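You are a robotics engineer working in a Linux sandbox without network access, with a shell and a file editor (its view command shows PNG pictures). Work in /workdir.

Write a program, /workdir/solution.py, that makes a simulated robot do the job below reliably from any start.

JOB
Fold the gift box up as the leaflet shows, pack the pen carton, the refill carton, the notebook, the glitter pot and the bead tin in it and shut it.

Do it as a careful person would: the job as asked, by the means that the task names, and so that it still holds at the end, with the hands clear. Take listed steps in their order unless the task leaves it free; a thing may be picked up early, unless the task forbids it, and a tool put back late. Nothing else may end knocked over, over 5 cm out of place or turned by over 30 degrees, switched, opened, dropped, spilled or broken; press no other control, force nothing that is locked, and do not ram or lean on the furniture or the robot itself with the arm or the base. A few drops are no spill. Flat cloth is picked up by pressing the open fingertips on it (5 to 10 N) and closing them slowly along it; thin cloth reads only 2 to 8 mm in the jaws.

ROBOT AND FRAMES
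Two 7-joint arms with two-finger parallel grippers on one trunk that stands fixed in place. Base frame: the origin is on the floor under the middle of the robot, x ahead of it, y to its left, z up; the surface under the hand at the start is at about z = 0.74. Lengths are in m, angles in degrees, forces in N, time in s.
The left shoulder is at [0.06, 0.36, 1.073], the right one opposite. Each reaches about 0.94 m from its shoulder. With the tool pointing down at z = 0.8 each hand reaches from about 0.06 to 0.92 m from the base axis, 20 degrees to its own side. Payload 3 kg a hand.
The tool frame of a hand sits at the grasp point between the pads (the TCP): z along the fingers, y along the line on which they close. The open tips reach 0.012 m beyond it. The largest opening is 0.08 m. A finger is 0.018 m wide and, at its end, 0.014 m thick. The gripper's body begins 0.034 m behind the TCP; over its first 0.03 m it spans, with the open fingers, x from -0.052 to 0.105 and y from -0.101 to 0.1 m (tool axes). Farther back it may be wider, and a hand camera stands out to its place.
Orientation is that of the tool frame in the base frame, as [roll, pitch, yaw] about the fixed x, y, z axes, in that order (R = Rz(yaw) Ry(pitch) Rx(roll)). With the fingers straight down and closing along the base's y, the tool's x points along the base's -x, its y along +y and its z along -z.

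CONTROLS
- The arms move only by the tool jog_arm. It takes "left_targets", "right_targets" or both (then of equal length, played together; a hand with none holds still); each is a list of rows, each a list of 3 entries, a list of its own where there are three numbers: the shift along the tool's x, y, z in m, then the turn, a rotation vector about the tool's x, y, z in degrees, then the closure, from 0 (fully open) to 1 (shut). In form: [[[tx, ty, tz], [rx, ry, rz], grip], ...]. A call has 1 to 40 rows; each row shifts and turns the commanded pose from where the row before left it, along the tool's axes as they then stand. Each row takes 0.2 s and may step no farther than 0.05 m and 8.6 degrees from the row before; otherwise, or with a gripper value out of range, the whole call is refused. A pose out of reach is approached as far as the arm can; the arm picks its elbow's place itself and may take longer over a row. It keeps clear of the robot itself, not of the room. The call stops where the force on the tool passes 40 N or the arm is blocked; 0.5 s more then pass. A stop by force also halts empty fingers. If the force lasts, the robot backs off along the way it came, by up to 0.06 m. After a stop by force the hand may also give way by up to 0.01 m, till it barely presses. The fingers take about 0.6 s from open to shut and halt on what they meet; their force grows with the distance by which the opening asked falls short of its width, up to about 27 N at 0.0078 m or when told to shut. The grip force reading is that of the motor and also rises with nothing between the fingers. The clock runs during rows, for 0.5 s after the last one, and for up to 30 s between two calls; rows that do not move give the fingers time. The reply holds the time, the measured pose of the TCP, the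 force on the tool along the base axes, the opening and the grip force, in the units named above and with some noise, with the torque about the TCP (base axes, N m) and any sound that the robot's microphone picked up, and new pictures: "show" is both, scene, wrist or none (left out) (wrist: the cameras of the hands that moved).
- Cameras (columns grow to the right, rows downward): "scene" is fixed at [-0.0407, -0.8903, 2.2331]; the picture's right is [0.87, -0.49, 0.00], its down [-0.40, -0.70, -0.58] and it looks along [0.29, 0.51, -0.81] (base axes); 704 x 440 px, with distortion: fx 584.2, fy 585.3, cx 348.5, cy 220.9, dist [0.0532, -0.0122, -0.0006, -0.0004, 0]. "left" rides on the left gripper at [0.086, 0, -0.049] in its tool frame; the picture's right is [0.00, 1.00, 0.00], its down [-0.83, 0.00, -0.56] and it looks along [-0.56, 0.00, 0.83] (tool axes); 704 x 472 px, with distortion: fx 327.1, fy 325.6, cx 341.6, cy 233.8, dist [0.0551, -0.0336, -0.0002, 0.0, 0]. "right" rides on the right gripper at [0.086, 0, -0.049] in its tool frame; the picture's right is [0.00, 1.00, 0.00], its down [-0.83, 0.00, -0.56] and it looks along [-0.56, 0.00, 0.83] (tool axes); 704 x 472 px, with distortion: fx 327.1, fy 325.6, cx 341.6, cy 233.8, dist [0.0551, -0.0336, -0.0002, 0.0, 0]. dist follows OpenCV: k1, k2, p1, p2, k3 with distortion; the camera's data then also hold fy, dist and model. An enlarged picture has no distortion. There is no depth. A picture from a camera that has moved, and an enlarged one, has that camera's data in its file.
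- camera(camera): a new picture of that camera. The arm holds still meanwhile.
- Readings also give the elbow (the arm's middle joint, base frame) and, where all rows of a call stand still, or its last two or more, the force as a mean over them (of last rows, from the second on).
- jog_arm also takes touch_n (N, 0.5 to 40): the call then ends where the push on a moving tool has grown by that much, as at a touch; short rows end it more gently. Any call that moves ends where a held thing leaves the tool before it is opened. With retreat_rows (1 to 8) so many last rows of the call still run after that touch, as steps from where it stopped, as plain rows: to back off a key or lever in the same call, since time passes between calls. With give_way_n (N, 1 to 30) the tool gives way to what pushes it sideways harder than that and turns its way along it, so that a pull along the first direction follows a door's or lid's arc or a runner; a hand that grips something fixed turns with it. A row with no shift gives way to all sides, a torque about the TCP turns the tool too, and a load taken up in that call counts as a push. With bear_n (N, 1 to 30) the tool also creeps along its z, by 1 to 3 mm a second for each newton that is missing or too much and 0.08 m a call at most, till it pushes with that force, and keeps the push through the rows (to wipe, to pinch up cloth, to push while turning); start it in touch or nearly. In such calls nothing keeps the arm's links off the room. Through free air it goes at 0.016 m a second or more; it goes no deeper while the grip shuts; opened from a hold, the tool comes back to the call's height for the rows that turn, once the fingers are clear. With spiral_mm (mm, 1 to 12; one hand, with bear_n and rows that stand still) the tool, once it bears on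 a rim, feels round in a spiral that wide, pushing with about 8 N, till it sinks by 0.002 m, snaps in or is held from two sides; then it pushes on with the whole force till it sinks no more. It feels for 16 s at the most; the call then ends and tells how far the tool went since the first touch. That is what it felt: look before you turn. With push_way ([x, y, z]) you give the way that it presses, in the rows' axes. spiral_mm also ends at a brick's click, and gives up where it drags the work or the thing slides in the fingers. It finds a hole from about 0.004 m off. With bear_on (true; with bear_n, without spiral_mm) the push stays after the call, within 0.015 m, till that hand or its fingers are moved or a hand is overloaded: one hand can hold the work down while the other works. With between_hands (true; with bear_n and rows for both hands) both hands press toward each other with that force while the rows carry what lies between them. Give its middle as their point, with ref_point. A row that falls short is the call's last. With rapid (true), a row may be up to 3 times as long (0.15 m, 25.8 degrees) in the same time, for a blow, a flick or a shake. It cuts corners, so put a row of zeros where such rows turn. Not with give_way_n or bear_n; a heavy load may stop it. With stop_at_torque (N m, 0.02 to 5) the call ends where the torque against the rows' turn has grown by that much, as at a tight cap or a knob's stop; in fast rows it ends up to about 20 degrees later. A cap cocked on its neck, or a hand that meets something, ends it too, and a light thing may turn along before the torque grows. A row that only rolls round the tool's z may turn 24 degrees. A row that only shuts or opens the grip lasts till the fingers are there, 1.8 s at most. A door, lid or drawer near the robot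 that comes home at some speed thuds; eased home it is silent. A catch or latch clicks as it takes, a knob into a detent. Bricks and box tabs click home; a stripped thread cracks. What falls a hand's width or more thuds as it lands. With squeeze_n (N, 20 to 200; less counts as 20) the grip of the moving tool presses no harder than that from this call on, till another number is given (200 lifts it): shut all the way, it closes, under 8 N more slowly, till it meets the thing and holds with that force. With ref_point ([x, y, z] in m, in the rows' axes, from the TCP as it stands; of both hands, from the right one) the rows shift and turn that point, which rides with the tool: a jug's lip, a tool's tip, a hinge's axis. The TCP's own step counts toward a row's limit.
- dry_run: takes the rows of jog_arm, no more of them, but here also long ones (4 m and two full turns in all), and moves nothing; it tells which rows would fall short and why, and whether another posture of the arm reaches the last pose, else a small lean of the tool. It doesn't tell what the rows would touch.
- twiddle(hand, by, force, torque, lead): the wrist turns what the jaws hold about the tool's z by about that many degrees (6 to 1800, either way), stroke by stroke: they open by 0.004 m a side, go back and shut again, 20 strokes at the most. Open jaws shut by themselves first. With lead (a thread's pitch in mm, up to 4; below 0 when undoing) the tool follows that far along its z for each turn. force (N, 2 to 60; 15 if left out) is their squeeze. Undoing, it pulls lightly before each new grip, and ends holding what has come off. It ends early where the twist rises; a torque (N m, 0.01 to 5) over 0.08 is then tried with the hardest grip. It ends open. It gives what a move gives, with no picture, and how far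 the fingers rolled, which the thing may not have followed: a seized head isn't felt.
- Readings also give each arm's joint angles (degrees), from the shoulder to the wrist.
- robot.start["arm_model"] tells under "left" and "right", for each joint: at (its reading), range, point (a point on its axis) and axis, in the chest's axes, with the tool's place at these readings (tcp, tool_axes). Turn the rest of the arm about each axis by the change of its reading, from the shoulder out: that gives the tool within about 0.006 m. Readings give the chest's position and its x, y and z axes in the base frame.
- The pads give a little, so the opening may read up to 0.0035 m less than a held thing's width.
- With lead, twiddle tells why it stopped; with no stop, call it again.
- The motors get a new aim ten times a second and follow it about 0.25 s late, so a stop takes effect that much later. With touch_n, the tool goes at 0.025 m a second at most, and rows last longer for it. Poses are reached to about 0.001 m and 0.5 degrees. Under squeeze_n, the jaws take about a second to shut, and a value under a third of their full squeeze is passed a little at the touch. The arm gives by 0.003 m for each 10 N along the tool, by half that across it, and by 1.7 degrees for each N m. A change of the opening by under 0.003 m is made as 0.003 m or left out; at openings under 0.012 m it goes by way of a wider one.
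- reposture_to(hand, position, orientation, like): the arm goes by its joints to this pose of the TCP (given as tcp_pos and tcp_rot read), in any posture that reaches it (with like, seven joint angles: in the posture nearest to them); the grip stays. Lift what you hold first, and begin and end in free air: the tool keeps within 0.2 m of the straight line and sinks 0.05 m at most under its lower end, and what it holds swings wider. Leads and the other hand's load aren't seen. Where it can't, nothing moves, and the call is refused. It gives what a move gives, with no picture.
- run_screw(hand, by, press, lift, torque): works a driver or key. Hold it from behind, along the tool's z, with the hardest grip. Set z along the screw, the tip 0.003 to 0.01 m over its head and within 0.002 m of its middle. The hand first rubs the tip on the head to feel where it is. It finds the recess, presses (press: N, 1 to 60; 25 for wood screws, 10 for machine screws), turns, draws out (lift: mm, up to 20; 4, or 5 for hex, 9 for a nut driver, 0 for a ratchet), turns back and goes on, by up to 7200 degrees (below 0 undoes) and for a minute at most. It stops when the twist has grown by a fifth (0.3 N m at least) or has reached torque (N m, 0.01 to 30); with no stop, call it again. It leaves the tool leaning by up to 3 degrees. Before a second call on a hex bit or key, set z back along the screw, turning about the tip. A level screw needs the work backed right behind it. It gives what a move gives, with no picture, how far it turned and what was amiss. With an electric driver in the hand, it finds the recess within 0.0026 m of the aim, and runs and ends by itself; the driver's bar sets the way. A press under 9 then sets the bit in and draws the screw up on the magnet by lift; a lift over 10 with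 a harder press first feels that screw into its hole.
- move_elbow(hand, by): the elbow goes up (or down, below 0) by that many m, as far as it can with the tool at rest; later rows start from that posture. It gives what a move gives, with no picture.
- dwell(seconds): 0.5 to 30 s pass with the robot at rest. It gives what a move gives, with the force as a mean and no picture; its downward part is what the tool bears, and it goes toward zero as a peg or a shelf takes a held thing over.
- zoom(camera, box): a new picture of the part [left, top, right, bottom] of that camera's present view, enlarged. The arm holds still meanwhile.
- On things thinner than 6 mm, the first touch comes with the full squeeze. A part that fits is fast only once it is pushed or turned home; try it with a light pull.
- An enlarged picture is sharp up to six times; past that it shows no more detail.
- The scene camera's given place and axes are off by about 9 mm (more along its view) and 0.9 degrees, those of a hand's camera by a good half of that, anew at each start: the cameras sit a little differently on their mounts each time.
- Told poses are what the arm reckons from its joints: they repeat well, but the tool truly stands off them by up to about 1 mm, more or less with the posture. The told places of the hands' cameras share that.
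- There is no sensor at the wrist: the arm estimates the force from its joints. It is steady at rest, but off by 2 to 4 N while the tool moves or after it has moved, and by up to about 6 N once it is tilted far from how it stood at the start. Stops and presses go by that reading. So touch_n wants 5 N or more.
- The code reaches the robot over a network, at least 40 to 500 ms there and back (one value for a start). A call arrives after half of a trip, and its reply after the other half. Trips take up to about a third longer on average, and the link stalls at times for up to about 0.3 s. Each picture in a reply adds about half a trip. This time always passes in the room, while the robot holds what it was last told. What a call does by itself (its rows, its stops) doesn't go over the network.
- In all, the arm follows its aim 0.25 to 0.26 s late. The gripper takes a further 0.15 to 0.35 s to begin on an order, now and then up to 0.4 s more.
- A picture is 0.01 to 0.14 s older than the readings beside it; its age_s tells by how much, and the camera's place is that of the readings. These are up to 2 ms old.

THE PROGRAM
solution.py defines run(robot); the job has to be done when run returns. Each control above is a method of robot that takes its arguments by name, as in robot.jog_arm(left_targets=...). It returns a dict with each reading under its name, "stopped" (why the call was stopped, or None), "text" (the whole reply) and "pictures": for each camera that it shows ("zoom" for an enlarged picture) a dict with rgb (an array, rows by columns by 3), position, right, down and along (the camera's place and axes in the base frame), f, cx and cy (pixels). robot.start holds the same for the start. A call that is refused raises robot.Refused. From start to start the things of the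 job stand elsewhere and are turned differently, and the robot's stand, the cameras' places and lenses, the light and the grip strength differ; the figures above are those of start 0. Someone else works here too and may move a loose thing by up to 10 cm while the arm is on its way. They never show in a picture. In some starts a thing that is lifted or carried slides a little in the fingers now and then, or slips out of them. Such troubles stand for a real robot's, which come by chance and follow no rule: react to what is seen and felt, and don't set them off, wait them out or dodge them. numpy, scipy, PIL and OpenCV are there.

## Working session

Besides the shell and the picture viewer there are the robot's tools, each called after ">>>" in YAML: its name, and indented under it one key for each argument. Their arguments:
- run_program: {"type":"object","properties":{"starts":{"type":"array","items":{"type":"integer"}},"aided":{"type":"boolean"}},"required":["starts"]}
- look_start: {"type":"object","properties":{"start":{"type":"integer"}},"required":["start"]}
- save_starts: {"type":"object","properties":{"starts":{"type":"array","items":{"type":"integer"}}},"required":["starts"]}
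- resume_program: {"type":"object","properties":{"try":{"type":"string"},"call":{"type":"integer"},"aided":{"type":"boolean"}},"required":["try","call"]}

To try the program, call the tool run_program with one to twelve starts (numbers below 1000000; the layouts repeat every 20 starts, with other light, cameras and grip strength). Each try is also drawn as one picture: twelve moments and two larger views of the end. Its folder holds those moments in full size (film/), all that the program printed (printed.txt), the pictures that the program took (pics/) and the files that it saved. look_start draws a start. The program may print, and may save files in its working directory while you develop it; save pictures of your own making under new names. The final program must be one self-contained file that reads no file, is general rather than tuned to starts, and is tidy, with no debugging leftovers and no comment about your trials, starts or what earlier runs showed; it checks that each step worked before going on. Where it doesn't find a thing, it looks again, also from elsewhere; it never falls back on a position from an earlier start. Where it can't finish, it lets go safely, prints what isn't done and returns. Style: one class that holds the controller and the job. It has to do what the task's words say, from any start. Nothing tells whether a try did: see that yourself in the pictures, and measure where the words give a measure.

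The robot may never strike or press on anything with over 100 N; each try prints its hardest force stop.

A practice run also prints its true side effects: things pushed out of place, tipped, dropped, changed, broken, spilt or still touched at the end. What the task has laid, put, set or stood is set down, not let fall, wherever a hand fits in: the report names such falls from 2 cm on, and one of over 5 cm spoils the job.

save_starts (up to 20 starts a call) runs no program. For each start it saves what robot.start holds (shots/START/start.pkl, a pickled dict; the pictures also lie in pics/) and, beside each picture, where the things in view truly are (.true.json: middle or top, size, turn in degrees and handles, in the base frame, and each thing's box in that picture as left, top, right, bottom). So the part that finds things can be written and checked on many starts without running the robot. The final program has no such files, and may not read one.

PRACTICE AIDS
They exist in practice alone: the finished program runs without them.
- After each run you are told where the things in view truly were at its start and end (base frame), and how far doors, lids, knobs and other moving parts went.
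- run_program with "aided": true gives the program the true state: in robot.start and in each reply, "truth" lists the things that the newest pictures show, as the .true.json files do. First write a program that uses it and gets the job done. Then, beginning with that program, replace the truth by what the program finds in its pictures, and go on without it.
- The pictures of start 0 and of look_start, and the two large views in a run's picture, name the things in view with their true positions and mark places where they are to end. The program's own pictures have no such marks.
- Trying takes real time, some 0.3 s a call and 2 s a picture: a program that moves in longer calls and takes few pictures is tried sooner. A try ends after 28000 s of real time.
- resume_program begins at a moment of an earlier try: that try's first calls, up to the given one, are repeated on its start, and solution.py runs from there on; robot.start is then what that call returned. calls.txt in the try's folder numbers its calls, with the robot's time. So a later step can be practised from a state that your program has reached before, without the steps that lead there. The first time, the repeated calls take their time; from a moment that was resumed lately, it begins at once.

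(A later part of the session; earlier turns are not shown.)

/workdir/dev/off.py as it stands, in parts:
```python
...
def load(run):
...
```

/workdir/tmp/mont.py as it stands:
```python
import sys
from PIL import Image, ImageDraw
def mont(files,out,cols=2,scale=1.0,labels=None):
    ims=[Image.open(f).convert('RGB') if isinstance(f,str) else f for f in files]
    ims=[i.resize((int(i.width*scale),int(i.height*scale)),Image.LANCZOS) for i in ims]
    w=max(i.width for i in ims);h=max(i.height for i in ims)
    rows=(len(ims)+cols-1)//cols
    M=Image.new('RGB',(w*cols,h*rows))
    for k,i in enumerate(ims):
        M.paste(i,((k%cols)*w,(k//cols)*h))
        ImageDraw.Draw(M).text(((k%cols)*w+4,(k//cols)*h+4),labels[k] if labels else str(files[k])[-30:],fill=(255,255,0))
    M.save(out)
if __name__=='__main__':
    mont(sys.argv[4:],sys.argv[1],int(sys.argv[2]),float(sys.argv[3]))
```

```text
truly, at the start (base frame, m): gift box middle [0.6, -0.156, 0.741], turned 163.0 degrees; pen carton middle [0.582, 0.12, 0.768], turned 149.0 degrees; gift box inside top [0.6, -0.158, 0.743], turned 163.0 degrees; refill carton middle [0.618, 0.165, 0.766], turned 152.0 degrees; notebook middle [0.696, 0.229, 0.766], turned 156.0 degrees; glitter pot middle [0.602, 0.251, 0.767], turned 152.0 degrees; bead tin middle [0.637, 0.317, 0.767], turned 152.0 degrees; gift box right side middle [0.49, -0.122, 0.741], turned to 0.0 degrees (shut 90.0, open 0.0); gift box right front ear middle [0.526, -0.005, 0.741], turned to -0.0 degrees (shut 90.0, open 0.0); gift box right back ear middle [0.455, -0.237, 0.741], turned to 0.0 degrees (shut 90.0, open 0.0); gift box front wall middle [0.636, -0.041, 0.741], turned to -0.0 degrees (shut 90.0, open 0.0); gift box back wall middle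 [0.565, -0.272, 0.741], turned to -0.0 degrees (shut 90.0, open 0.0); gift box wall top middle [0.644, -0.014, 0.741], turned to -0.0 degrees (shut 90.0, open 0.0); gift box inner wall middle [0.651, 0.011, 0.741], turned to 0.0 degrees (shut 90.0, open 0.0); gift box left side middle [0.711, -0.19, 0.741], turned to 0.0 degrees (shut 90.0, open 0.0); order board middle [0.632, 0.212, 0.749], turned 152.0 degrees
truly, at the end (base frame, m): gift box middle [0.548, -0.078, 0.741], turned 178.0 degrees; gift box wall top middle [0.551, 0.015, 0.79], turned to 85.3 degrees (shut 90.0, open 0.0); gift box front wall middle [0.551, 0.018, 0.766], turned to 89.4 degrees (shut 90.0, open 0.0); gift box inner wall middle [0.551, 0.011, 0.766], turned to 93.9 degrees (shut 90.0, open 0.0); gift box lid flap middle [0.551, 0.007, 0.77], turned to 86.9 degrees (shut 90.0, open 0.0); order board middle [0.632, 0.214, 0.749], turned 152.0 degrees; gift box lid middle [0.547, -0.086, 0.79], turned to 92.6 degrees (shut 90.0, open 0.0); gift box right lid wing middle [0.46, -0.079, 0.771], turned to 89.8 degrees (shut 90.0, open 0.0); gift box left lid wing middle [0.635, -0.086, 0.771], turned to 88.9 degrees (shut 90.0, open 0.0); gift box right side middle [0.456, -0.075, 0.766], turned to 89.6 degrees (shut 90.0, open 0.0); gift box left side middle [0.639, -0.082, 0.766], turned to 89.2 degrees (shut 90.0, open 0.0); gift box back wall middle [0.544, -0.176, 0.766], turned to 87.4 degrees (shut 90.0, open 0.0)
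truly, parts that move: gift box right side turns from 90 (shut) to 0 (open) degrees: 0 at the start, 0 to 144.4 on the way, 89.6 at the end; gift box right front ear turns from 90 (shut) to 0 (open) degrees: -0 at the start, -22.9 to 153.1 on the way, 89.6 at the end; gift box right back ear turns from 90 (shut) to 0 (open) degrees: 0 at the start, -22.9 to 154 on the way, 89.4 at the end; gift box front wall turns from 90 (shut) to 0 (open) degrees: -0 at the start, -0 to 90.1 on the way, 89.4 at the end; gift box back wall turns from 90 (shut) to 0 (open) degrees: -0 at the start, -0.2 to 90.5 on the way, 87.4 at the end; gift box wall top turns from 90 (shut) to 0 (open) degrees: -0 at the start, -0 to 86.2 on the way, 85.3 at the end; gift box inner wall turns from 90 (shut) to 0 (open) degrees: 0 at the start, 0 to 110.5 on the way, 93.9 at the end; gift box left side turns from 90 (shut) to 0 (open) degrees: 0 at the start, 0 to 144.8 on the way, 89.2 at the end
The box is folded, packed and shut.

start 200: the program ran to its end; ended at 773 s after 409 calls; force stops 0; side effects: none; picture: runs/129_start200/film.png
truly, at the start (base frame, m): gift box middle [0.577, -0.106, 0.741], turned 148.0 degrees; pen carton middle [0.563, 0.401, 0.768], turned -28.0 degrees; gift box inside top [0.576, -0.107, 0.743], turned 148.0 degrees; refill carton middle [0.529, 0.354, 0.766], turned -25.0 degrees; notebook middle [0.455, 0.287, 0.766], turned -22.0 degrees; glitter pot middle [0.549, 0.269, 0.767], turned -26.0 degrees; bead tin middle [0.517, 0.201, 0.767], turned -26.0 degrees; order board middle [0.517, 0.306, 0.749], turned -26.0 degrees; gift box front wall middle [0.641, -0.003, 0.741], turned to -0.0 degrees (shut 90.0, open 0.0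); gift box wall top middle [0.655, 0.02, 0.741], turned to -0.0 degrees (shut 90.0, open 0.0); gift box inner wall middle [0.67, 0.043, 0.741], turned to 0.0 degrees (shut 90.0, open 0.0); gift box right front ear middle [0.544, 0.06, 0.741], turned to -0.0 degrees (shut 90.0, open 0.0); gift box right side middle [0.479, -0.044, 0.741], turned to 0.0 degrees (shut 90.0, open 0.0); gift box left front ear middle [0.74, -0.063, 0.741], turned to -0.0 degrees (shut 90.0, open 0.0); gift box leaflet middle [0.886, -0.069, 0.873], turned -95.0 degrees; gift box left side middle [0.675, -0.167, 0.741], turned to 0.0 degrees (shut 90.0, open 0.0)
truly, at the end (base frame, m): gift box middle [0.535, -0.078, 0.741], turned 174.0 degrees; gift box wall top middle [0.545, 0.015, 0.79], turned to 81.6 degrees (shut 90.0, open 0.0); gift box front wall middle [0.545, 0.018, 0.766], turned to 89.5 degrees (shut 90.0, open 0.0); gift box inner wall middle [0.544, 0.011, 0.767], turned to 97.5 degrees (shut 90.0, open 0.0); gift box lid flap middle [0.544, 0.006, 0.77], turned to 87.1 degrees (shut 90.0, open 0.0); gift box lid middle [0.534, -0.086, 0.79], turned to 92.4 degrees (shut 90.0, open 0.0); order board middle [0.517, 0.306, 0.749], turned -26.0 degrees; gift box left lid wing middle [0.621, -0.091, 0.771], turned to 89.7 degrees (shut 90.0, open 0.0); gift box right lid wing middle [0.448, -0.073, 0.771], turned to 89.4 degrees (shut 90.0, open 0.0); gift box left side middle [0.626, -0.088, 0.766], turned to 89.2 degrees (shut 90.0, open 0.0); gift box right side middle [0.444, -0.069, 0.766], turned to 89.2 degrees (shut 90.0, open 0.0); gift box back wall middle [0.525, -0.176, 0.766], turned to 87.4 degrees (shut 90.0, open 0.0); gift box leaflet middle [0.886, -0.069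, 0.873], turned -95.0 degrees
truly, parts that move: gift box front wall turns from 90 (shut) to 0 (open) degrees: -0 at the start, -0 to 89.8 on the way, 89.5 at the end; gift box wall top turns from 90 (shut) to 0 (open) degrees: -0 at the start, -0 to 82.5 on the way, 81.6 at the end; gift box inner wall turns from 90 (shut) to 0 (open) degrees: 0 at the start, 0 to 108.9 on the way, 97.5 at the end; gift box right front ear turns from 90 (shut) to 0 (open) degrees: -0 at the start, -25 to 154.4 on the way, 89.6 at the end; gift box right side turns from 90 (shut) to 0 (open) degrees: 0 at the start, 0 to 145.2 on the way, 89.2 at the end; gift box left front ear turns from 90 (shut) to 0 (open) degrees: -0 at the start, -26.2 to 152.1 on the way, 89.6 at the end; gift box left side turns from 90 (shut) to 0 (open) degrees: 0 at the start, 0 to 145.7 on the way, 89.2 at the end; gift box back wall turns from 90 (shut) to 0 (open) degrees: -0 at the start, -0.2 to 90.5 on the way, 87.4 at the end
The box is folded, packed and shut.

start 201: the program ran to its end; ended at 1039 s after 530 calls; force stops 0; side effects: none; picture: runs/129_start201/film.png
truly, at the start (base frame, m): gift box middle [0.478, -0.153, 0.741], turned 180.0 degrees; pen carton middle [0.537, 0.231, 0.768], turned -85.0 degrees; gift box inside top [0.478, -0.154, 0.743], turned 180.0 degrees; refill carton middle [0.479, 0.234, 0.766], turned -82.0 degrees; notebook middle [0.382, 0.261, 0.766], turned -79.0 degrees; glitter pot middle [0.418, 0.172, 0.767], turned -83.0 degrees; bead tin middle [0.343, 0.163, 0.767], turned -83.0 degrees; gift box leaflet middle [0.713, -0.212, 0.873], turned -93.0 degrees; gift box left side middle [0.594, -0.154, 0.741], turned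 to 0.0 degrees (shut 90.0, open 0.0); gift box left front ear middle [0.595, -0.031, 0.741], turned to -0.0 degrees (shut 90.0, open 0.0); gift box left back ear middle [0.593, -0.274, 0.741], turned to 0.0 degrees (shut 90.0, open 0.0); gift box front wall middle [0.479, -0.032, 0.741], turned to -0.0 degrees (shut 90.0, open 0.0); gift box back wall middle [0.477, -0.273, 0.741], turned to -0.0 degrees (shut 90.0, open 0.0); order board middle [0.432, 0.219, 0.749], turned -83.0 degrees; gift box wall top middle [0.479, -0.004, 0.741], turned to -0.0 degrees (shut 90.0, open 0.0); gift box inner wall middle [0.48, 0.022, 0.741], turned to 0.0 degrees (shut 90.0, open 0.0)
truly, at the end (base frame, m): gift box middle [0.424, -0.114, 0.741], turned 178.0 degrees; gift box wall top middle [0.427, -0.02, 0.79], turned to 87.9 degrees (shut 90.0, open 0.0); gift box front wall middle [0.427, -0.017, 0.766], turned to 89.4 degrees (shut 90.0, open 0.0); gift box inner wall middle [0.427, -0.024, 0.766], turned to 91.3 degrees (shut 90.0, open 0.0); gift box lid flap middle [0.427, -0.029, 0.77], turned to 87.0 degrees (shut 90.0, open 0.0); order board middle [0.432, 0.219, 0.749], turned -83.0 degrees; gift box lid middle [0.423, -0.121, 0.79], turned to 92.6 degrees (shut 90.0, open 0.0); gift box right lid wing middle [0.336, -0.114, 0.771], turned to 89.9 degrees (shut 90.0, open 0.0); gift box left lid wing middle [0.511, -0.121, 0.771], turned to 87.7 degrees (shut 90.0, open 0.0); gift box left side middle [0.515, -0.117, 0.766], turned to 89.2 degrees (shut 90.0, open 0.0); gift box right side middle [0.332, -0.11, 0.766], turned to 89.6 degrees (shut 90.0, open 0.0); gift box back wall middle [0.42, -0.211, 0.766], turned to 87.3 degrees (shut 90.0, open 0.0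); gift box leaflet middle [0.713, -0.212, 0.873], turned -93.0 degrees
truly, parts that move: gift box left side turns from 90 (shut) to 0 (open) degrees: 0 at the start, 0 to 145.7 on the way, 89.2 at the end; gift box left front ear turns from 90 (shut) to 0 (open) degrees: -0 at the start, -26.4 to 152.6 on the way, 89.6 at the end; gift box left back ear turns from 90 (shut) to 0 (open) degrees: 0 at the start, -26.3 to 155.7 on the way, 89.4 at the end; gift box front wall turns from 90 (shut) to 0 (open) degrees: -0 at the start, -0 to 89.5 on the way, 89.4 at the end; gift box back wall turns from 90 (shut) to 0 (open) degrees: -0 at the start, -0.2 to 90.5 on the way, 87.3 at the end; gift box wall top turns from 90 (shut) to 0 (open) degrees: -0 at the start, -0 to 89.3 on the way, 87.9 at the end; gift box inner wall turns from 90 (shut) to 0 (open) degrees: 0 at the start, 0 to 103.9 on the way, 91.3 at the end; gift box right side turns from 90 (shut) to 0 (open) degrees: 0 at the start, 0 to 145.2 on the way, 89.6 at the end
The box is folded, packed and shut.
```

```bash
cd /workdir; tail -42 runs/129_start191/calls.txt | cut -c1-120; ls runs/129_start191/pics/*.png | tail -22; sed -n 1,52p src/d_find.py; sed -n 84,125p src/d_find.py
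```

```text
314 611.1 s camera
315 614.0 s jog_arm
316 614.2 s camera
317 621.3 s jog_arm
318 621.5 s camera
319 628.1 s jog_arm
320 628.3 s camera
321 634.5 s jog_arm
322 634.8 s camera
323 635.1 s camera
324 638.4 s jog_arm
325 638.6 s camera
326 641.7 s jog_arm
327 642.0 s camera
328 648.9 s jog_arm
329 649.1 s camera
330 655.6 s jog_arm
331 655.9 s camera
332 662.0 s jog_arm
333 662.2 s camera
334 662.6 s camera
335 666.1 s jog_arm
336 666.4 s camera
337 669.6 s jog_arm
338 669.9 s camera
339 677.1 s jog_arm
340 677.3 s camera
341 684.1 s jog_arm
342 684.4 s camera
343 690.7 s jog_arm
344 691.0 s camera
345 691.3 s camera
346 694.5 s jog_arm
347 694.8 s camera
348 697.9 s jog_arm
349 698.1 s camera
350 705.5 s jog_arm
351 705.7 s camera
352 712.4 s jog_arm
353 712.7 s camera
354 719.0 s jog_arm
355 720.2 s jog_arm
runs/129_start191/pics/359_left.png
runs/129_start191/pics/361_left.png
runs/129_start191/pics/363_left.png
runs/129_start191/pics/365_left.png
runs/129_start191/pics/368_left.png
runs/129_start191/pics/369_right.png
runs/129_start191/pics/371_left.png
runs/129_start191/pics/373_left.png
runs/129_start191/pics/375_left.png
runs/129_start191/pics/377_left.png
runs/129_start191/pics/379_left.png
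runs/129_start191/pics/380_right.png
runs/129_start191/pics/382_left.png
runs/129_start191/pics/385_left.png
runs/129_start191/pics/387_left.png
runs/129_start191/pics/389_left.png
runs/129_start191/pics/391_left.png
runs/129_start191/pics/392_right.png
runs/129_start191/pics/394_left.png
runs/129_start191/pics/396_left.png
runs/129_start191/pics/399_left.png
runs/129_start191/pics/401_left.png

    # ---------------------------------------------------------------- finding the other things

    def edge_map(self, views, middle, reach, height):
        """The edges that the views agree on in a level plane, at 2 mm a pixel. Those of pink things count less."""
        total, count = 0, 0
        for view in views:
            rgb, pink, seen = self.plan_view(view, middle, reach, height, 2)
            seen = cv2.erode(np.uint8(seen), np.ones((7, 7))) > 0
            weight = 1 - 0.4 * cv2.dilate(np.float32(pink > 0.75), np.ones((7, 7)))
            total = total + self.edge_ways(cv2.GaussianBlur(rgb, (0, 0), 0.8), seen) * weight[..., None]
            count = count + seen
        return total / np.maximum(count, 1)[..., None]

    @staticmethod
    def edge_pattern(points, normals):
        def pattern(yaw):
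            twice = 2 * np.radians(bearing(normals.T) + yaw)
            return points, np.stack([np.cos(twice), np.sin(twice)], 1) / len(points)
        return pattern

    def find_white(self, view):
        """The camera's colour cast, from the pale and grey things in its view."""
        rgb = view.rgb.reshape(-1, 3)
        rgb = rgb[(np.ptp(rgb, axis=1) < 0.3 * rgb.max(1)) & (rgb.min(1) > 70) & (rgb.max(1) < 240)]
        if len(rgb):
            self.white = np.median(rgb / rgb.mean(1, keepdims=True), 0)

    def find_room(self, views):
        """The table's near edge, the line that the leaflet stands on, and the board."""
        middle, reach = vec(600, 0), 560
        xs = middle[0] + np.arange(-reach, reach + 1, 2)
        ground = self.edge_map(views, middle, reach, 0)
        profile = np.percentile(cv2.blur(ground[..., 0], (1, 41)), 65, axis=0) * (xs < self.box[0] - 60)
        self.table_edge = xs[profile > 0.6 * profile.max()].max() - 2
        pattern = self.edge_pattern(*dots(oblong(*BOARD[:2]), 4)[:2])
        self.board = self.match(self.edge_map(views, middle, reach, BOARD[2]), pattern, middle, 2, range(0, 180, 2))[1]
        grid = np.stack([*np.meshgrid(xs, xs - middle[0] + middle[1]), np.zeros((len(xs),) * 2)], -1)
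        beyond = self.in_box(grid)[..., 0]
        ground *= ((beyond > 100) & (beyond < 480) & (outside(grid, self.board, BOARD) > 20))[..., None]
        line = np.outer(np.arange(-0.5, 0.5, 0.01) * LEAFLET[0], (0, 1, 0))
        pattern = self.edge_pattern(line, np.tile(vec(1, 0, 0), (len(line), 1)))
        self.leaflet = self.match(ground, pattern, middle, 2, range(-40, 41))[1]

    def likeness(self, rgb, hues):
        """How well each pixel has one of these hues or, with none given, how grey it is."""
        hue, tint, light = cv2.split(cv2.cvtColor(rgb / self.white, cv2.COLOR_RGB2HSV))
        board = (hue > 205) * (hue < 240) * np.clip((190 - light) / 40, 0, 1)
        tint = np.clip((tint - 0.1 - 0.14 * board) / 0.12, 0, 1) * (tint * light > 14)
        return 0.5 - tint if hues is None else tint * (hue > hues[0]) * (hue < hues[1])

    def find_on_rim(self, name, view):
                return np.vstack([points, points - 1.5 * normals, outer]), weights.reshape(-1, 3)

            rgb, _, seen = self.plan_view(view, middle, reach + length / 2, floor + height, scale)
            ways = self.edge_ways(cv2.GaussianBlur(rgb, (0, 0), 0.8 / scale), seen)
            return self.match(np.dstack([ways, self.likeness(rgb, hues) * seen]), pattern, middle, scale, yaws)

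        place = search(middle, reach, 1.25, [0] if length == width else range(0, 180, 3))[1]
        return search(place, 12, 0.75, [0] if length == width else place[2] + np.arange(-3, 3.1, 0.5))
```

View /workdir/runs/129_start191/film.png

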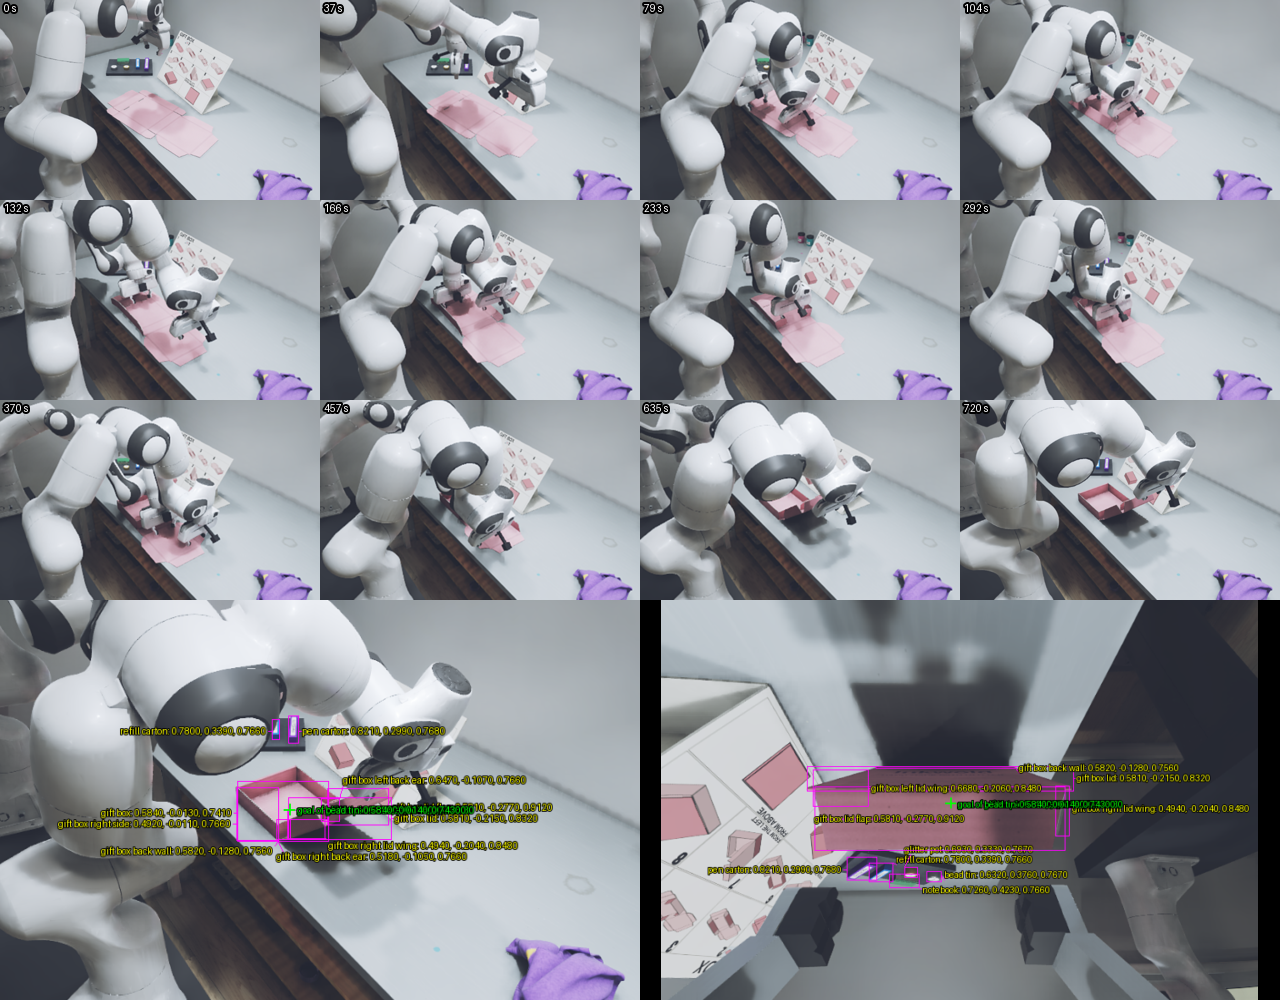

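```bash
cd /workdir && P=runs/129_start191/pics; python3 tmp/mont.py tmp/m.png 2 0.9 $P/394_left.png $P/396_left.png $P/399_left.png $P/401_left.png; cat $P/396_left.json | head -40; grep -n "SURE" src/*.py; ls dev tmp/*.py | head -120
```

```text
{"position": [0.323, 0.2566, 1.0901], "right": [1.0, -0.0001, 0.0005], "down": [-0.0001, -1.0, -0.0048], "along": [0.0005, 0.0048, -1.0], "f": 327.1, "cx": 341.6, "cy": 233.8, "fy": 325.6, "dist": [0.0551, -0.0336, -0.0002, 0.0, 0], "model": "radial", "age_s": 0.039}src/a_head.py:37:SURE = (0.95, 1.15)  # the score from which a coloured and a grey item count as found
src/f_pack.py:17:        if score > SURE[ITEMS[name][1] is None]:
tmp/a1.py
tmp/a2.py
tmp/b1.py
tmp/b2.py
tmp/b_pk.py
tmp/b_rim.py
tmp/cal.py
tmp/e1.py
tmp/e2.py
tmp/e3.py
tmp/e4.py
tmp/e5.py
tmp/e6.py
tmp/ex.py
tmp/final1.py
tmp/final2.py
tmp/final3.py
tmp/final4.py
tmp/fit.py
tmp/fit2.py
tmp/fit3.py
tmp/k1.py
tmp/lay.py
tmp/m_el.py
tmp/m_el2.py
tmp/m_fr.py
tmp/m_lid.py
tmp/m_lid2.py
tmp/m_roll.py
tmp/m_x.py
tmp/main.py
tmp/mk_roll.py
tmp/ml.py
tmp/mont.py
tmp/o1.py
tmp/o2.py
tmp/o3.py
tmp/p1.py
tmp/pic.py
tmp/r.py
tmp/r2.py
tmp/run.py
tmp/st48.py
tmp/t.py
tmp/t1.py
tmp/t2.py
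tmp/t3.py
tmp/t4.py
tmp/t5.py
tmp/t6.py
tmp/t7.py
tmp/t8.py

dev:
ed.py
f1.py
f2.py
f3.py
f4.py
f5.py
f6.py
f7.py
g1.py
h1.py
h2.py
h3.py
h4.py
h5.py
kin.py
lib.py
mk.py
mk.sh
mock.py
off.py
vis.py
wrap.py
```

View /workdir/tmp/m.png

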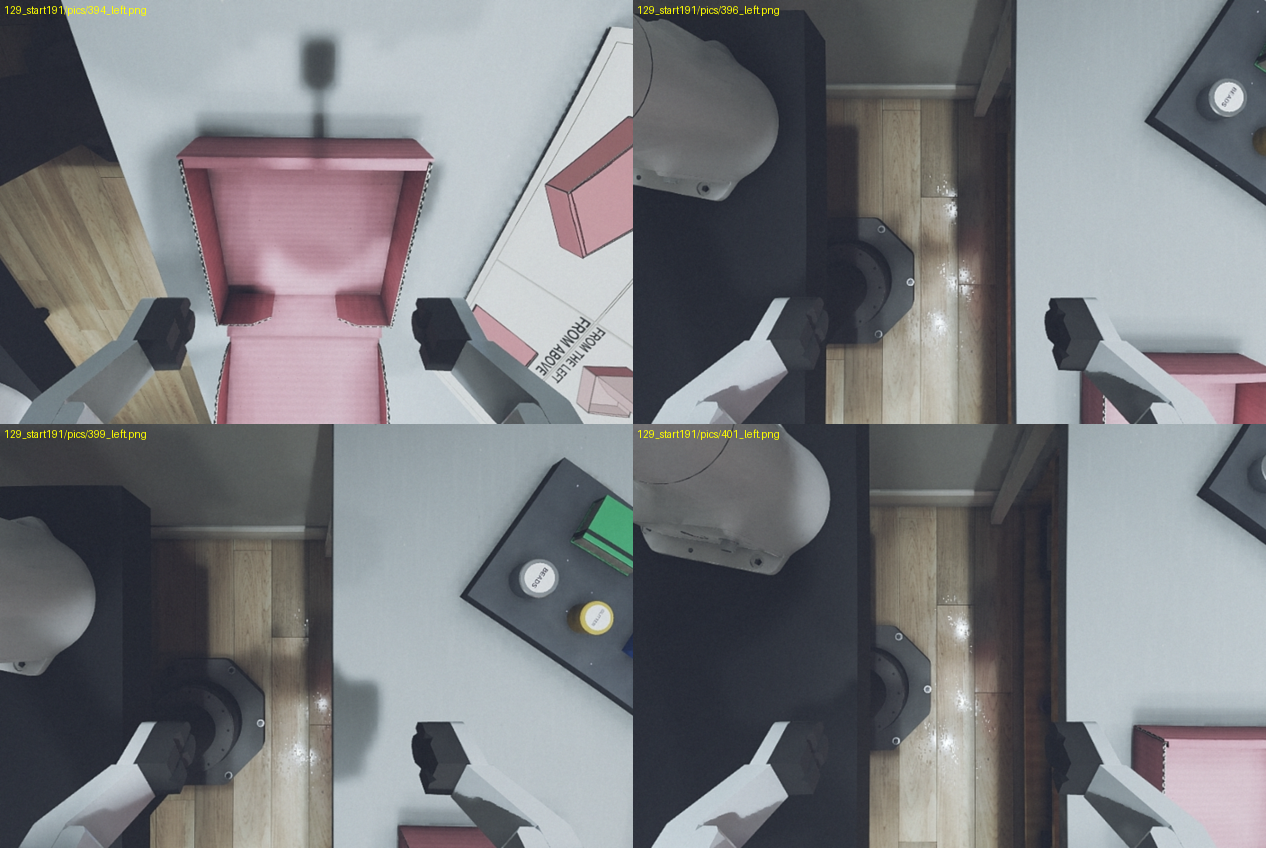

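```bash
cd /workdir && grep -n "def overview" -A16 src/*.py | cut -d- -f2- ; grep -n "def survey" -A32 src/e_job.py; grep -n "def match" -A22 src/c_see.py; grep -n "def plan_view" -A16 src/c_see.py; grep -n "def view" -A16 src/*.py | cut -d- -f2-; grep -n "self.board\|table_edge" src/*.py; grep -ln "find_room" tmp/*.py dev/*.py; head -14 runs/129_start191/calls.txt; ls runs/129_start191/pics/*.png | head -14
```

```text
src/e_job.py:39:    def overview(self):
40-        """Pictures from high above the table, with both cameras looking straight down."""
41-        axes, ways = tool((-1, 0)) @ turn((0, 34.2, 0)), []
42-        for hand, camera in zip(HANDS, (vec(470, 250, 460), vec(470, -170, 510))):
43-            position = self.aim[hand].position
44-            ways.append([self.shifted(hand, UP * max(0, 300 - position[2])),
45-                         Pose(vec(min(position[0], 550), position[1], 380), self.aim[hand].axes, None),
46-                         Pose(camera - axes @ (86, 0, -49), axes, 80)])
47-        self.move('left', ways[0], 240, other_way=ways[1])
48-        return [self.view(hand) for hand in HANDS]
49-
50-    def survey(self):
51-        """Find the flat card, learn from it how the cameras sit, and find what stands round it."""
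52-        above = self.overview()
53-        self.seek_box(above, 220, 45)
54-        self.fit(above, reaches=(14, 8, 5))
55-        if self.agreement(above)[0] < 40:
50:    def survey(self):
51-        """Find the flat card, learn from it how the cameras sit, and find what stands round it."""
52-        above = self.overview()
53-        self.seek_box(above, 220, 45)
54-        self.fit(above, reaches=(14, 8, 5))
55-        if self.agreement(above)[0] < 40:
56-            raise Failed('the card is not to be seen')
57-        self.park('left')
58-        close = []
59-        for hand, middle in (('right', -120), ('left', 50)):
60-            for joint, y, z in ((85, 80, 110), (0, 0, 200), (-85, -80, 110)):
61-                position = placed((0, middle + y, z + 12), self.box)
62-                camera = along(bearing(position[:2] - SHOULDER[hand]) + 180 + SIGN[hand] * joint)
63-                self.travel(hand, Pose(position, tool(camera), 80), 120)
64-                close.append(self.view(hand))
65-            if hand == 'right':
66-                self.park(hand)
67-        self.rest('left')
68-        self.fit(above + close, reaches=(14, 8, 4, 2.5, 2.5), calibrate=True)
69-        if min(self.agreement([view])[1] for view in above + close) < 0.5:
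70-            raise Failed('the pictures do not agree on where the card is')
71-        self.find_white(above[0])
72-        self.find_room(above + close)
73-        self.rest('right')
74-
75-    # ---------------------------------------------------------------- making room
76-
77-    def lack(self, stage, boxes, spare):
78-        """By how much each place of the box falls short of the room that a stage needs, with some to spare."""
79-        def spread(points):
80-            points = np.array(points, float)
81-            x, y = along(boxes[:, 2]).T[:, None], across(boxes[:, 2]).T[:, None]
82-            flat = boxes[:, None, :2] + points[:, :1] * x + points[:, 1:] * y
72:    def match(maps, pattern, middle, scale, yaws):
73-        """The best place for a pattern on plan views. pattern(yaw) gives points and their weights in each map."""
74-        maps, best = maps.astype(np.float32), (-np.inf, None)
75-        for yaw in yaws:
76-            points, weights = pattern(yaw)
77-            cells = np.round(placed(points, (0, 0, yaw))[:, 1::-1] / scale).astype(int)
78-            size = abs(cells).max(0)
79-            kernel = np.zeros((*(2 * size + 1), maps.shape[2]), np.float32)
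80-            np.add.at(kernel, tuple((cells + size).T), weights)
81-            score = sum(cv2.filter2D(maps[..., k], -1, kernel[..., k], borderType=cv2.BORDER_CONSTANT)
82-                        for k in range(maps.shape[2]))
83-            _, top, _, cell = cv2.minMaxLoc(score)
84-            if top > best[0]:
85-                best = top, vec(*(middle[:2] + (vec(*cell) - (len(score) - 1) / 2) * scale), yaw)
86-        return best
87-
88-    # ---------------------------------------------------------------- finding the box
89-
90-    def shape(self):
91-        """For each panel, the turn and shift that take it from the flat card to where it is now."""
92-        frames = {}
93-        for name, panel in PANELS.items():
94-            if panel.parent is None:
55:    def plan_view(self, view, middle, reach, height, scale):
56-        """The picture as seen straight from above on a level plane; rows follow y, columns x."""
57-        steps = np.arange(-reach, reach + 0.1, scale)
58-        x, y = np.meshgrid(middle[0] + steps, middle[1] + steps)
59-        points = np.stack([x, y, np.full_like(x, height)], -1)
60-        uv = self.pixels(view, points)
61-        return self.sample(view.rgb, uv), self.sample(view.pink, uv), self.in_sight(view, points)
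62-
63-    @staticmethod
64-    def edge_ways(rgb, seen):
65-        """Direction of the edge at each pixel, as cosine and sine of twice its angle, faded out where it is weak."""
66-        image = np.log(rgb + 25)
67-        dx, dy = (cv2.Sobel(image, cv2.CV_32F, 1 - k, k) for k in (0, 1))
68-        strength = ((dx * dx + dy * dy).sum(2) + 0.12) / np.maximum(seen, 1e-6)
69-        return np.dstack([(dx * dx - dy * dy).sum(2), (2 * dx * dy).sum(2)]) / strength[..., None]
70-
71-    @staticmethod
src/c_see.py:4:    def view(self, hand):
5-        """A picture of a hand's camera, with a map of how pink it is. Burnt-out pixels count as half pink."""
6-        picture = self.call('camera', camera=hand)['pictures'][hand]
7-        return self.develop(hand, picture, self.measured(hand), self.width(hand), self.measured(OTHER[hand]))
8-
9-    @staticmethod
10-    def develop(hand, picture, pose, width, other):
11-        rgb = cv2.GaussianBlur(picture['rgb'].astype(np.float32), (0, 0), 0.7)
12-        light = cv2.GaussianBlur(rgb.sum(2), (0, 0), 5) + 60
13-        pink = rgb @ np.float32([1, -1.6, 0.6]) / light / 0.08 + 0.5 * np.clip((rgb.min(2) - 235) / 15, 0, 1)
14-        return SimpleNamespace(hand=hand, picture=picture, rgb=rgb, pink=pink, pose=pose, width=width, other=other)
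15-
16-    def eye(self, view):
17-        """The camera's place and axes, corrected for the way it sits on its mount."""
18-        picture, mount = view.picture, self.mount[view.hand]
19-        axes = np.array([picture['right'], picture['down'], picture['along']]).T
20-        return 1000 * np.array(picture['position']) - TABLE * UP + axes @ mount[:3], axes @ turn(mount[3:])
src/b_move.py:15:        self.board = self.leaflet = self.table_edge = self.held = self.in_hand = None
src/d_find.py:35:        self.table_edge = xs[profile > 0.6 * profile.max()].max() - 2
src/d_find.py:37:        self.board = self.match(self.edge_map(views, middle, reach, BOARD[2]), pattern, middle, 2, range(0, 180, 2))[1]
src/d_find.py:40:        ground *= ((beyond > 100) & (beyond < 480) & (outside(grid, self.board, BOARD) > 20))[..., None]
src/e_job.py:87:                   outside(spread(room.off), self.board, BOARD), spread(room.on)[..., 0] - self.table_edge,
src/f_pack.py:9:        return BOARD[2] if outside(point, self.board, BOARD) < 0 else 0
src/f_pack.py:81:                self.seek_items([name], (place, self.board, beside, self.box))
src/f_pack.py:219:                            [self.board, self.board + (60, 60, 0), self.board - (60, 60, 0)])
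tmp/final1.py
tmp/final2.py
tmp/final3.py
tmp/final4.py
tmp/t3.py
dev/mock.py
dev/wrap.py
1 3.2 s jog_arm
2 3.5 s camera
3 3.9 s camera
4 15.5 s jog_arm
5 18.6 s jog_arm
6 18.9 s camera
7 22.3 s jog_arm
8 22.6 s camera
9 26.1 s jog_arm
10 26.4 s camera
11 30.4 s jog_arm
12 33.2 s jog_arm
13 33.4 s camera
14 37.3 s jog_arm
runs/129_start191/pics/000_left.png
runs/129_start191/pics/000_right.png
runs/129_start191/pics/000_scene.png
runs/129_start191/pics/002_left.png
runs/129_start191/pics/003_right.png
runs/129_start191/pics/007_right.png
runs/129_start191/pics/010_right.png
runs/129_start191/pics/012_right.png
runs/129_start191/pics/016_left.png
runs/129_start191/pics/019_left.png
runs/129_start191/pics/021_left.png
runs/129_start191/pics/027_left.png
runs/129_start191/pics/028_right.png
runs/129_start191/pics/034_left.png
```

```bash
cd /workdir && cat dev/mock.py | head -90; echo ------; cat tmp/t3.py; echo -----; cat dev/off.py | head -50; nproc; grep -n "def in_sight" -A18 src/c_see.py; grep -n "BOARD" src/a_head.py; P=runs/129_start191/pics; python3 tmp/mont.py tmp/m.png 3 0.6 $P/002_left.png $P/003_right.png $P/016_left.png $P/019_left.png $P/021_left.png $P/012_right.png
```

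```text
exec(open('/workdir/dev/off.py').read())
class Robot:
    class Refused(Exception): pass
    def __init__(s):
        s.start=pickle.load(open('/workdir/shots/8/start.pkl','rb')); s.t=0; s.n=0; s.S={k:v for k,v in s.start.items() if k!='pictures'}; s.obj=None
        s.P={h:(vec(*s.S[h+'_tcp_pos']),Rotation.from_euler('xyz',s.S[h+'_tcp_rot'],degrees=True).as_matrix()) for h in HANDS}
    def rep(s): s.n+=1; s.t+=.2; return dict(s.S,stopped=None,text='click',time_s=s.t)
    def jog_arm(s,left_targets=None,right_targets=None,**o):
        for h,rows in(('left',left_targets),('right',right_targets)):
            if not rows: continue
            assert len(rows)<=40; p,R=s.P[h]; json.dumps(rows)
            for a,b,g in rows:
                assert np.linalg.norm(a)<=.05+1e-9 and np.linalg.norm(b)<=8.6 and 0<=g<=1,(a,b,g); p=p+R@a; R=R@turn(b)
            s.P[h]=p,R; s.S[h+'_tcp_pos']=list(p); s.S[h+'_tcp_rot']=list(Rotation.from_matrix(R).as_euler('xyz',degrees=True))
            z=(p+R@vec(0,0,.012))[2]*1000-740; s.S[h+'_wrist_force']=[0,0,30*(z<3)]; s.S[h+'_width']=max(.08*(1-g),s.obj or .003); n=len(rows)
        s.t+=.2*n+.5; return s.rep()
    def reposture_to(s,**k): return s.rep()
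    def dwell(s,seconds): s.t+=seconds; return s.rep()
class M(GiftBox):
    def view(s,h): s.robot.rep()
    def find_white(s,v): pass
    def fit(s,*a,**k): pass
    def agreement(s,*a): return 100,1
    def seek_box(s,*a): s.box=vec(529,-111,-16)
    def find_room(s,v): s.table_edge=268; s.board=vec(434,322,68); s.leaflet=vec(740,-30,-12)
    def gauge(s,v,n,a,b,w): s.angle[n]={'flap':67,'front wall':47 if len(w)==1 else 89.5,'back wall':89 if s.angle['lid']>80 else 37,'lid':91}.get(n,90) if b>55 else 15
    def find_item(s,n,v,m,r,f,y=None):
        if r==190 and n not in s.items: return 2,vec(440,220+50*list(ITEMS).index(n),-22)
        return 2,vec(*m)
    def pick(s,n): s.robot.obj=ITEMS[n][0][1]/1000; super().pick(n)
    def attempt(s,t,*a):
        t0=s.robot.t; r=super().attempt(t,*a); print(t,s.robot.n,round(s.robot.t-t0),end=' | '); return r
r=Robot(); M(r).run(); print(r.t)
------
exec(open('dev/off.py').read()); import pickle
out={}
for s in map(int,sys.argv[1:]):
    T=json.load(open(f'runs/085_start{s}/truth.json')); b=T['gift box']; tr=vec(b['centre'][0]*1000,b['centre'][1]*1000,wrap(b['yaw']+180))
    fs=sorted(f for f in glob.glob(f'runs/085_start{s}/pics/*.png') if 'scene' not in f); V=[pic(f) for f in fs]
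    g=G(); g.box=tr+vec(3,-4,1); g.seek_box(V[2:4],220,5); g.fit(V[2:4],reaches=(14,8,5)); g.fit(V[2:-1],reaches=(14,8,4,2.5,2.5),calibrate=True); out[s]=(g.box,g.mount)
    print(s,'box err in box',(g.box-tr)@spin(tr[2]),np.array([g.agreement([v])[1] for v in V]))
    t=time.time(); sc=g.find_room(V[:-1]); o=T['order board']; l=T.get('gift box leaflet') or {20:dict(centre=[.886,-.069],yaw=-95)}.get(s,dict(centre=[0,0],yaw=-90))
    foot=vec(*l['centre'][:2])*1000-96.5*along(l['yaw']+90)
    print('  ',np.array(sc),'edge',g.table_edge,'board',(g.board[:2]-vec(*o['centre'][:2])*1000).round(),wrap(g.board[2]-o['yaw']-90,180),'leaf',g.leaflet,(g.leaflet[:2]-foot)@spin(l['yaw']+90)[:2,:2],g.leaflet[2]-l['yaw']-90,'%.1f'%(time.time()-t))
    t=time.time(); print('   ',end='')
    for n in ITEMS:
        sc,p=g.find_item(n,V[-1],g.board,160,18); it=T[n]
        print('%.2f'%sc,(p[:2]-vec(*it['centre'][:2])*1000).round(1),round(wrap(p[2]-it['yaw'],90)) if ITEMS[n][0][0]>50 else '',end=' | ')
    print('%.1f'%(time.time()-t))
pickle.dump(out,open('tmp/cal.pkl','wb'))
import resource; print(resource.getrusage(0).ru_maxrss//1024)
-----
import json,glob,sys,time
from PIL import Image
import os,pickle
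src=''.join(open(f).read() for f in sorted(glob.glob('/workdir/src/*.py')))+'''
class G(GiftBox):
    def __init__(s): s.mount={h:np.zeros(6) for h in HANDS}; s.angle={n:0. for n in PANELS}; s.held=None; s.white=np.ones(3,np.float32)
'''
exec(src); np.set_printoptions(precision=2,suppress=True,linewidth=200)
def pic(f,width=80):
    k=json.load(open(f.replace('.png','.json'))); k['rgb']=np.array(Image.open(f).convert('RGB'))
    A=np.array([k['right'],k['down'],k['along']]).T; C=np.array([[0,1,0],[-.827,0,-.562],[-.562,0,.827]]).T; R=A@C.T
    return G.develop('left' if 'left' in f.split('/')[-1] else 'right',k,(1000*np.array(k['position'])-TABLE*UP-R@vec(86,0,-49),R),width,(vec(0,0,5000),np.eye(3)))
def draw(g,v,cuts=False,k=1):
    im=cv2.resize(v.picture['rgb'],None,fx=k,fy=k,interpolation=cv2.INTER_CUBIC); e=g.outline(v,cuts=cuts); sh,w=g.snap(e,1.5)
    for p,q in zip(e.uv,w): cv2.circle(im,tuple(int(x) for x in np.round((p+.5)*k-.5)),1,(0,160,0) if q>.4 else (0,0,255),-1)
    return im
def sheet(ims,cols,f='/workdir/tmp/m.png',k=1):
    ims=ims+[ims[0]*0]*(-len(ims)%cols); im=np.vstack([np.hstack(ims[i:i+cols]) for i in range(0,len(ims),cols)])
    Image.fromarray(cv2.resize(im,None,fx=k,fy=k,interpolation=cv2.INTER_AREA)).save(f)
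def load(run):
    d=glob.glob(f'/workdir/runs/{run}')[0]; D=pickle.load(open(d+'/dev.pkl','rb'))
    P=[(f,json.load(open(f))) for f in sorted(glob.glob(d+'/pics/*.json')) if 'true' not in f and ('left' in f or 'right' in f)]
    i=0
    for r in D['log']:
        r['files']=[]
        for pos,hand,pose,w in r['views']:
            j=[k for k in range(i,len(P)) if hand in P[k][0].split('/')[-1] and np.abs(np.subtract(P[k][1]['position'],pos)).max()<2e-5]
            j=j[0]; r['files'].append(P[j][0]); i=j+1
    return D
def views(r):
    out=[]
    for i,(f,(pos,hand,pose,w)) in enumerate(zip(r['files'],r['views'])):
        k=json.load(open(f)); k['rgb']=np.array(Image.open(f.replace('.json','.png')).convert('RGB')); out.append(G.develop(hand,k,pose,w,r['views'][1-i][2]))
    return out
def at_rec(r,after=False):
    g=G(); g.mount=dict(r['mount']); g.held=r['held']; g.box=r['box' if after else 'box0'].copy(); g.angle=dict(r['angle' if after else 'angle0']); return g
def show(run,ns,k=0.62,cuts=False,cols=4):
    D=load(run); ims=[]
    for r in D['log']:
        if r['n'] in ns:
            for v in views(r):
                im=draw(at_rec(r,True),v,cuts); cv2.putText(im,str(r['n'])+v.hand[0],(5,25),0,.9,(255,255,0),2); ims.append(im)
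    sheet(ims,cols,k=k)
2
32:    def in_sight(self, view, points):
33-        """Which points lie in the picture and are hidden neither by the hand's fingers nor by the other hand."""
34-        uv = self.pixels(view, points)
35-        inside = ((uv > 4) & (uv < vec(*view.pink.shape[::-1]) - 5)).all(-1)
36-        position, axes = view.pose
37-        start, end = (self.eye(view)[0] - position) @ axes, (points - position) @ axes
38-        for x in (-9, 9):
39-            share = (start[0] - x) / np.maximum(start[0] - end[..., 0], 1e-3)
40-            y, z = (start[k] + share * (end[..., k] - start[k]) for k in (1, 2))
41-            gap = abs(y) - view.width / 2
42-            inside &= ~((share < 1) & (z < 15) & (gap > -3) & (gap < 17 + 0.4 * (12 - z)))
43-        position, axes = view.other
44-        start, way = (self.eye(view)[0] - position) @ axes, (points - self.eye(view)[0]) @ axes + 1e-9
45-        for low, high in HAND_HULL:
46-            ends = np.stack([(low - start) / way, (high - start) / way])
47-            inside &= np.maximum(ends.min(0).max(-1), 0) > np.minimum(ends.max(0).min(-1), 1)
48-        return inside
49-
50-    @staticmethod
42:BOARD = (280, 190, 18)
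```

View /workdir/tmp/m.png

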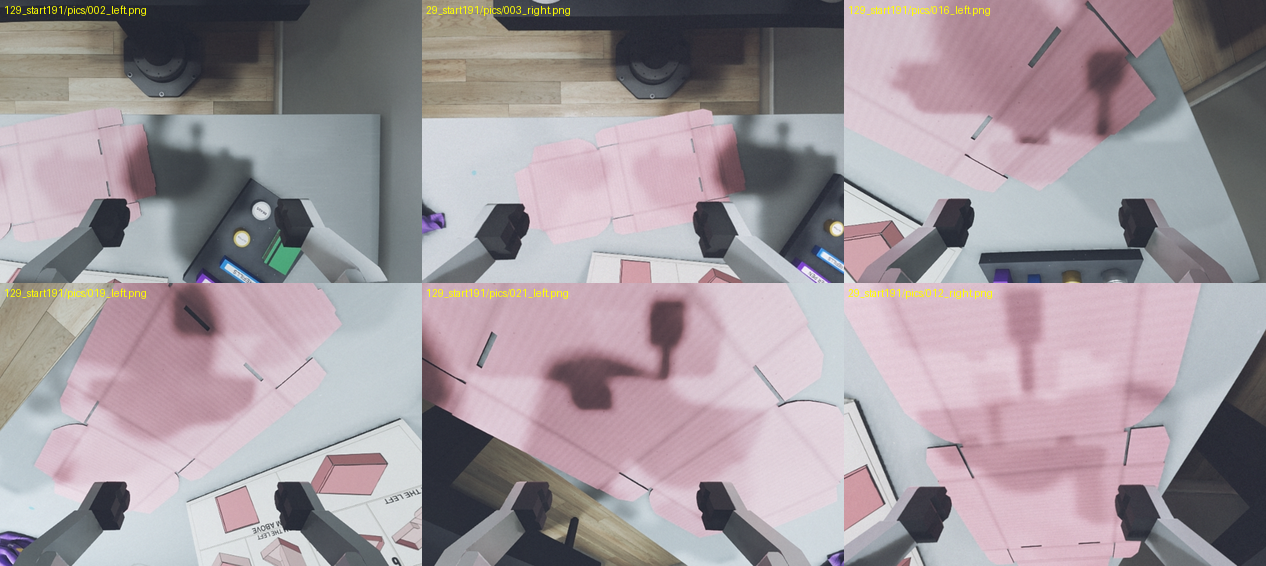

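```bash
cd /workdir && ls shots | tr '\n' ' '; ls shots/8 shots/8/pics; cat > tmp/t9.py <<'E'
exec(open('dev/off.py').read())
from multiprocessing import Pool
cv2.setNumThreads(1)
def truth(L):
    T={}
    for f in glob.glob(f'shots/{L}/pics/*.true.json'):
        j=json.load(open(f)); 
        for t in (j if isinstance(j,list) else j.get('things',j.values())): T[t['name']]=t
    return T
if __name__=='__main__':
    print(open(glob.glob('shots/8/pics/*.true.json')[0]).read()[:600])
E
python3 tmp/t9.py
```

```text
0 1 10 11 12 13 14 15 16 17 18 19 2 3 4 5 6 7 8 9 shots/8:
pics
start.pkl

shots/8/pics:
000_left.json
000_left.png
000_left.true.json
000_right.json
000_right.png
000_right.true.json
000_scene.json
000_scene.png
000_scene.true.json
{"time_s": 0.0, "things": [{"name": "gift box", "centre": [0.529, -0.111, 0.741], "size": [0.183, 0.193, 0.003], "yaw": 164.0, "tilt": 0, "foot_top_z": [0.74, 0.743], "box": [306, 182, 417, 265]}, {"name": "pen carton", "centre": [0.477, 0.421, 0.768], "size": [0.148, 0.024, 0.02], "yaw": -24.0, "tilt": 0, "foot_top_z": [0.758, 0.778], "box": [198, 89, 257, 105]}, {"name": "gift box inside", "top": [0.529, -0.113, 0.743], "size": [0.156, 0.156], "yaw": 164.0}, {"name": "refill carton", "centre": [0.446, 0.372, 0.766], "size": [0.118, 0.022, 0.017], "yaw": -22.0, "tilt": 0, "foot_top_z": [0.758
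```

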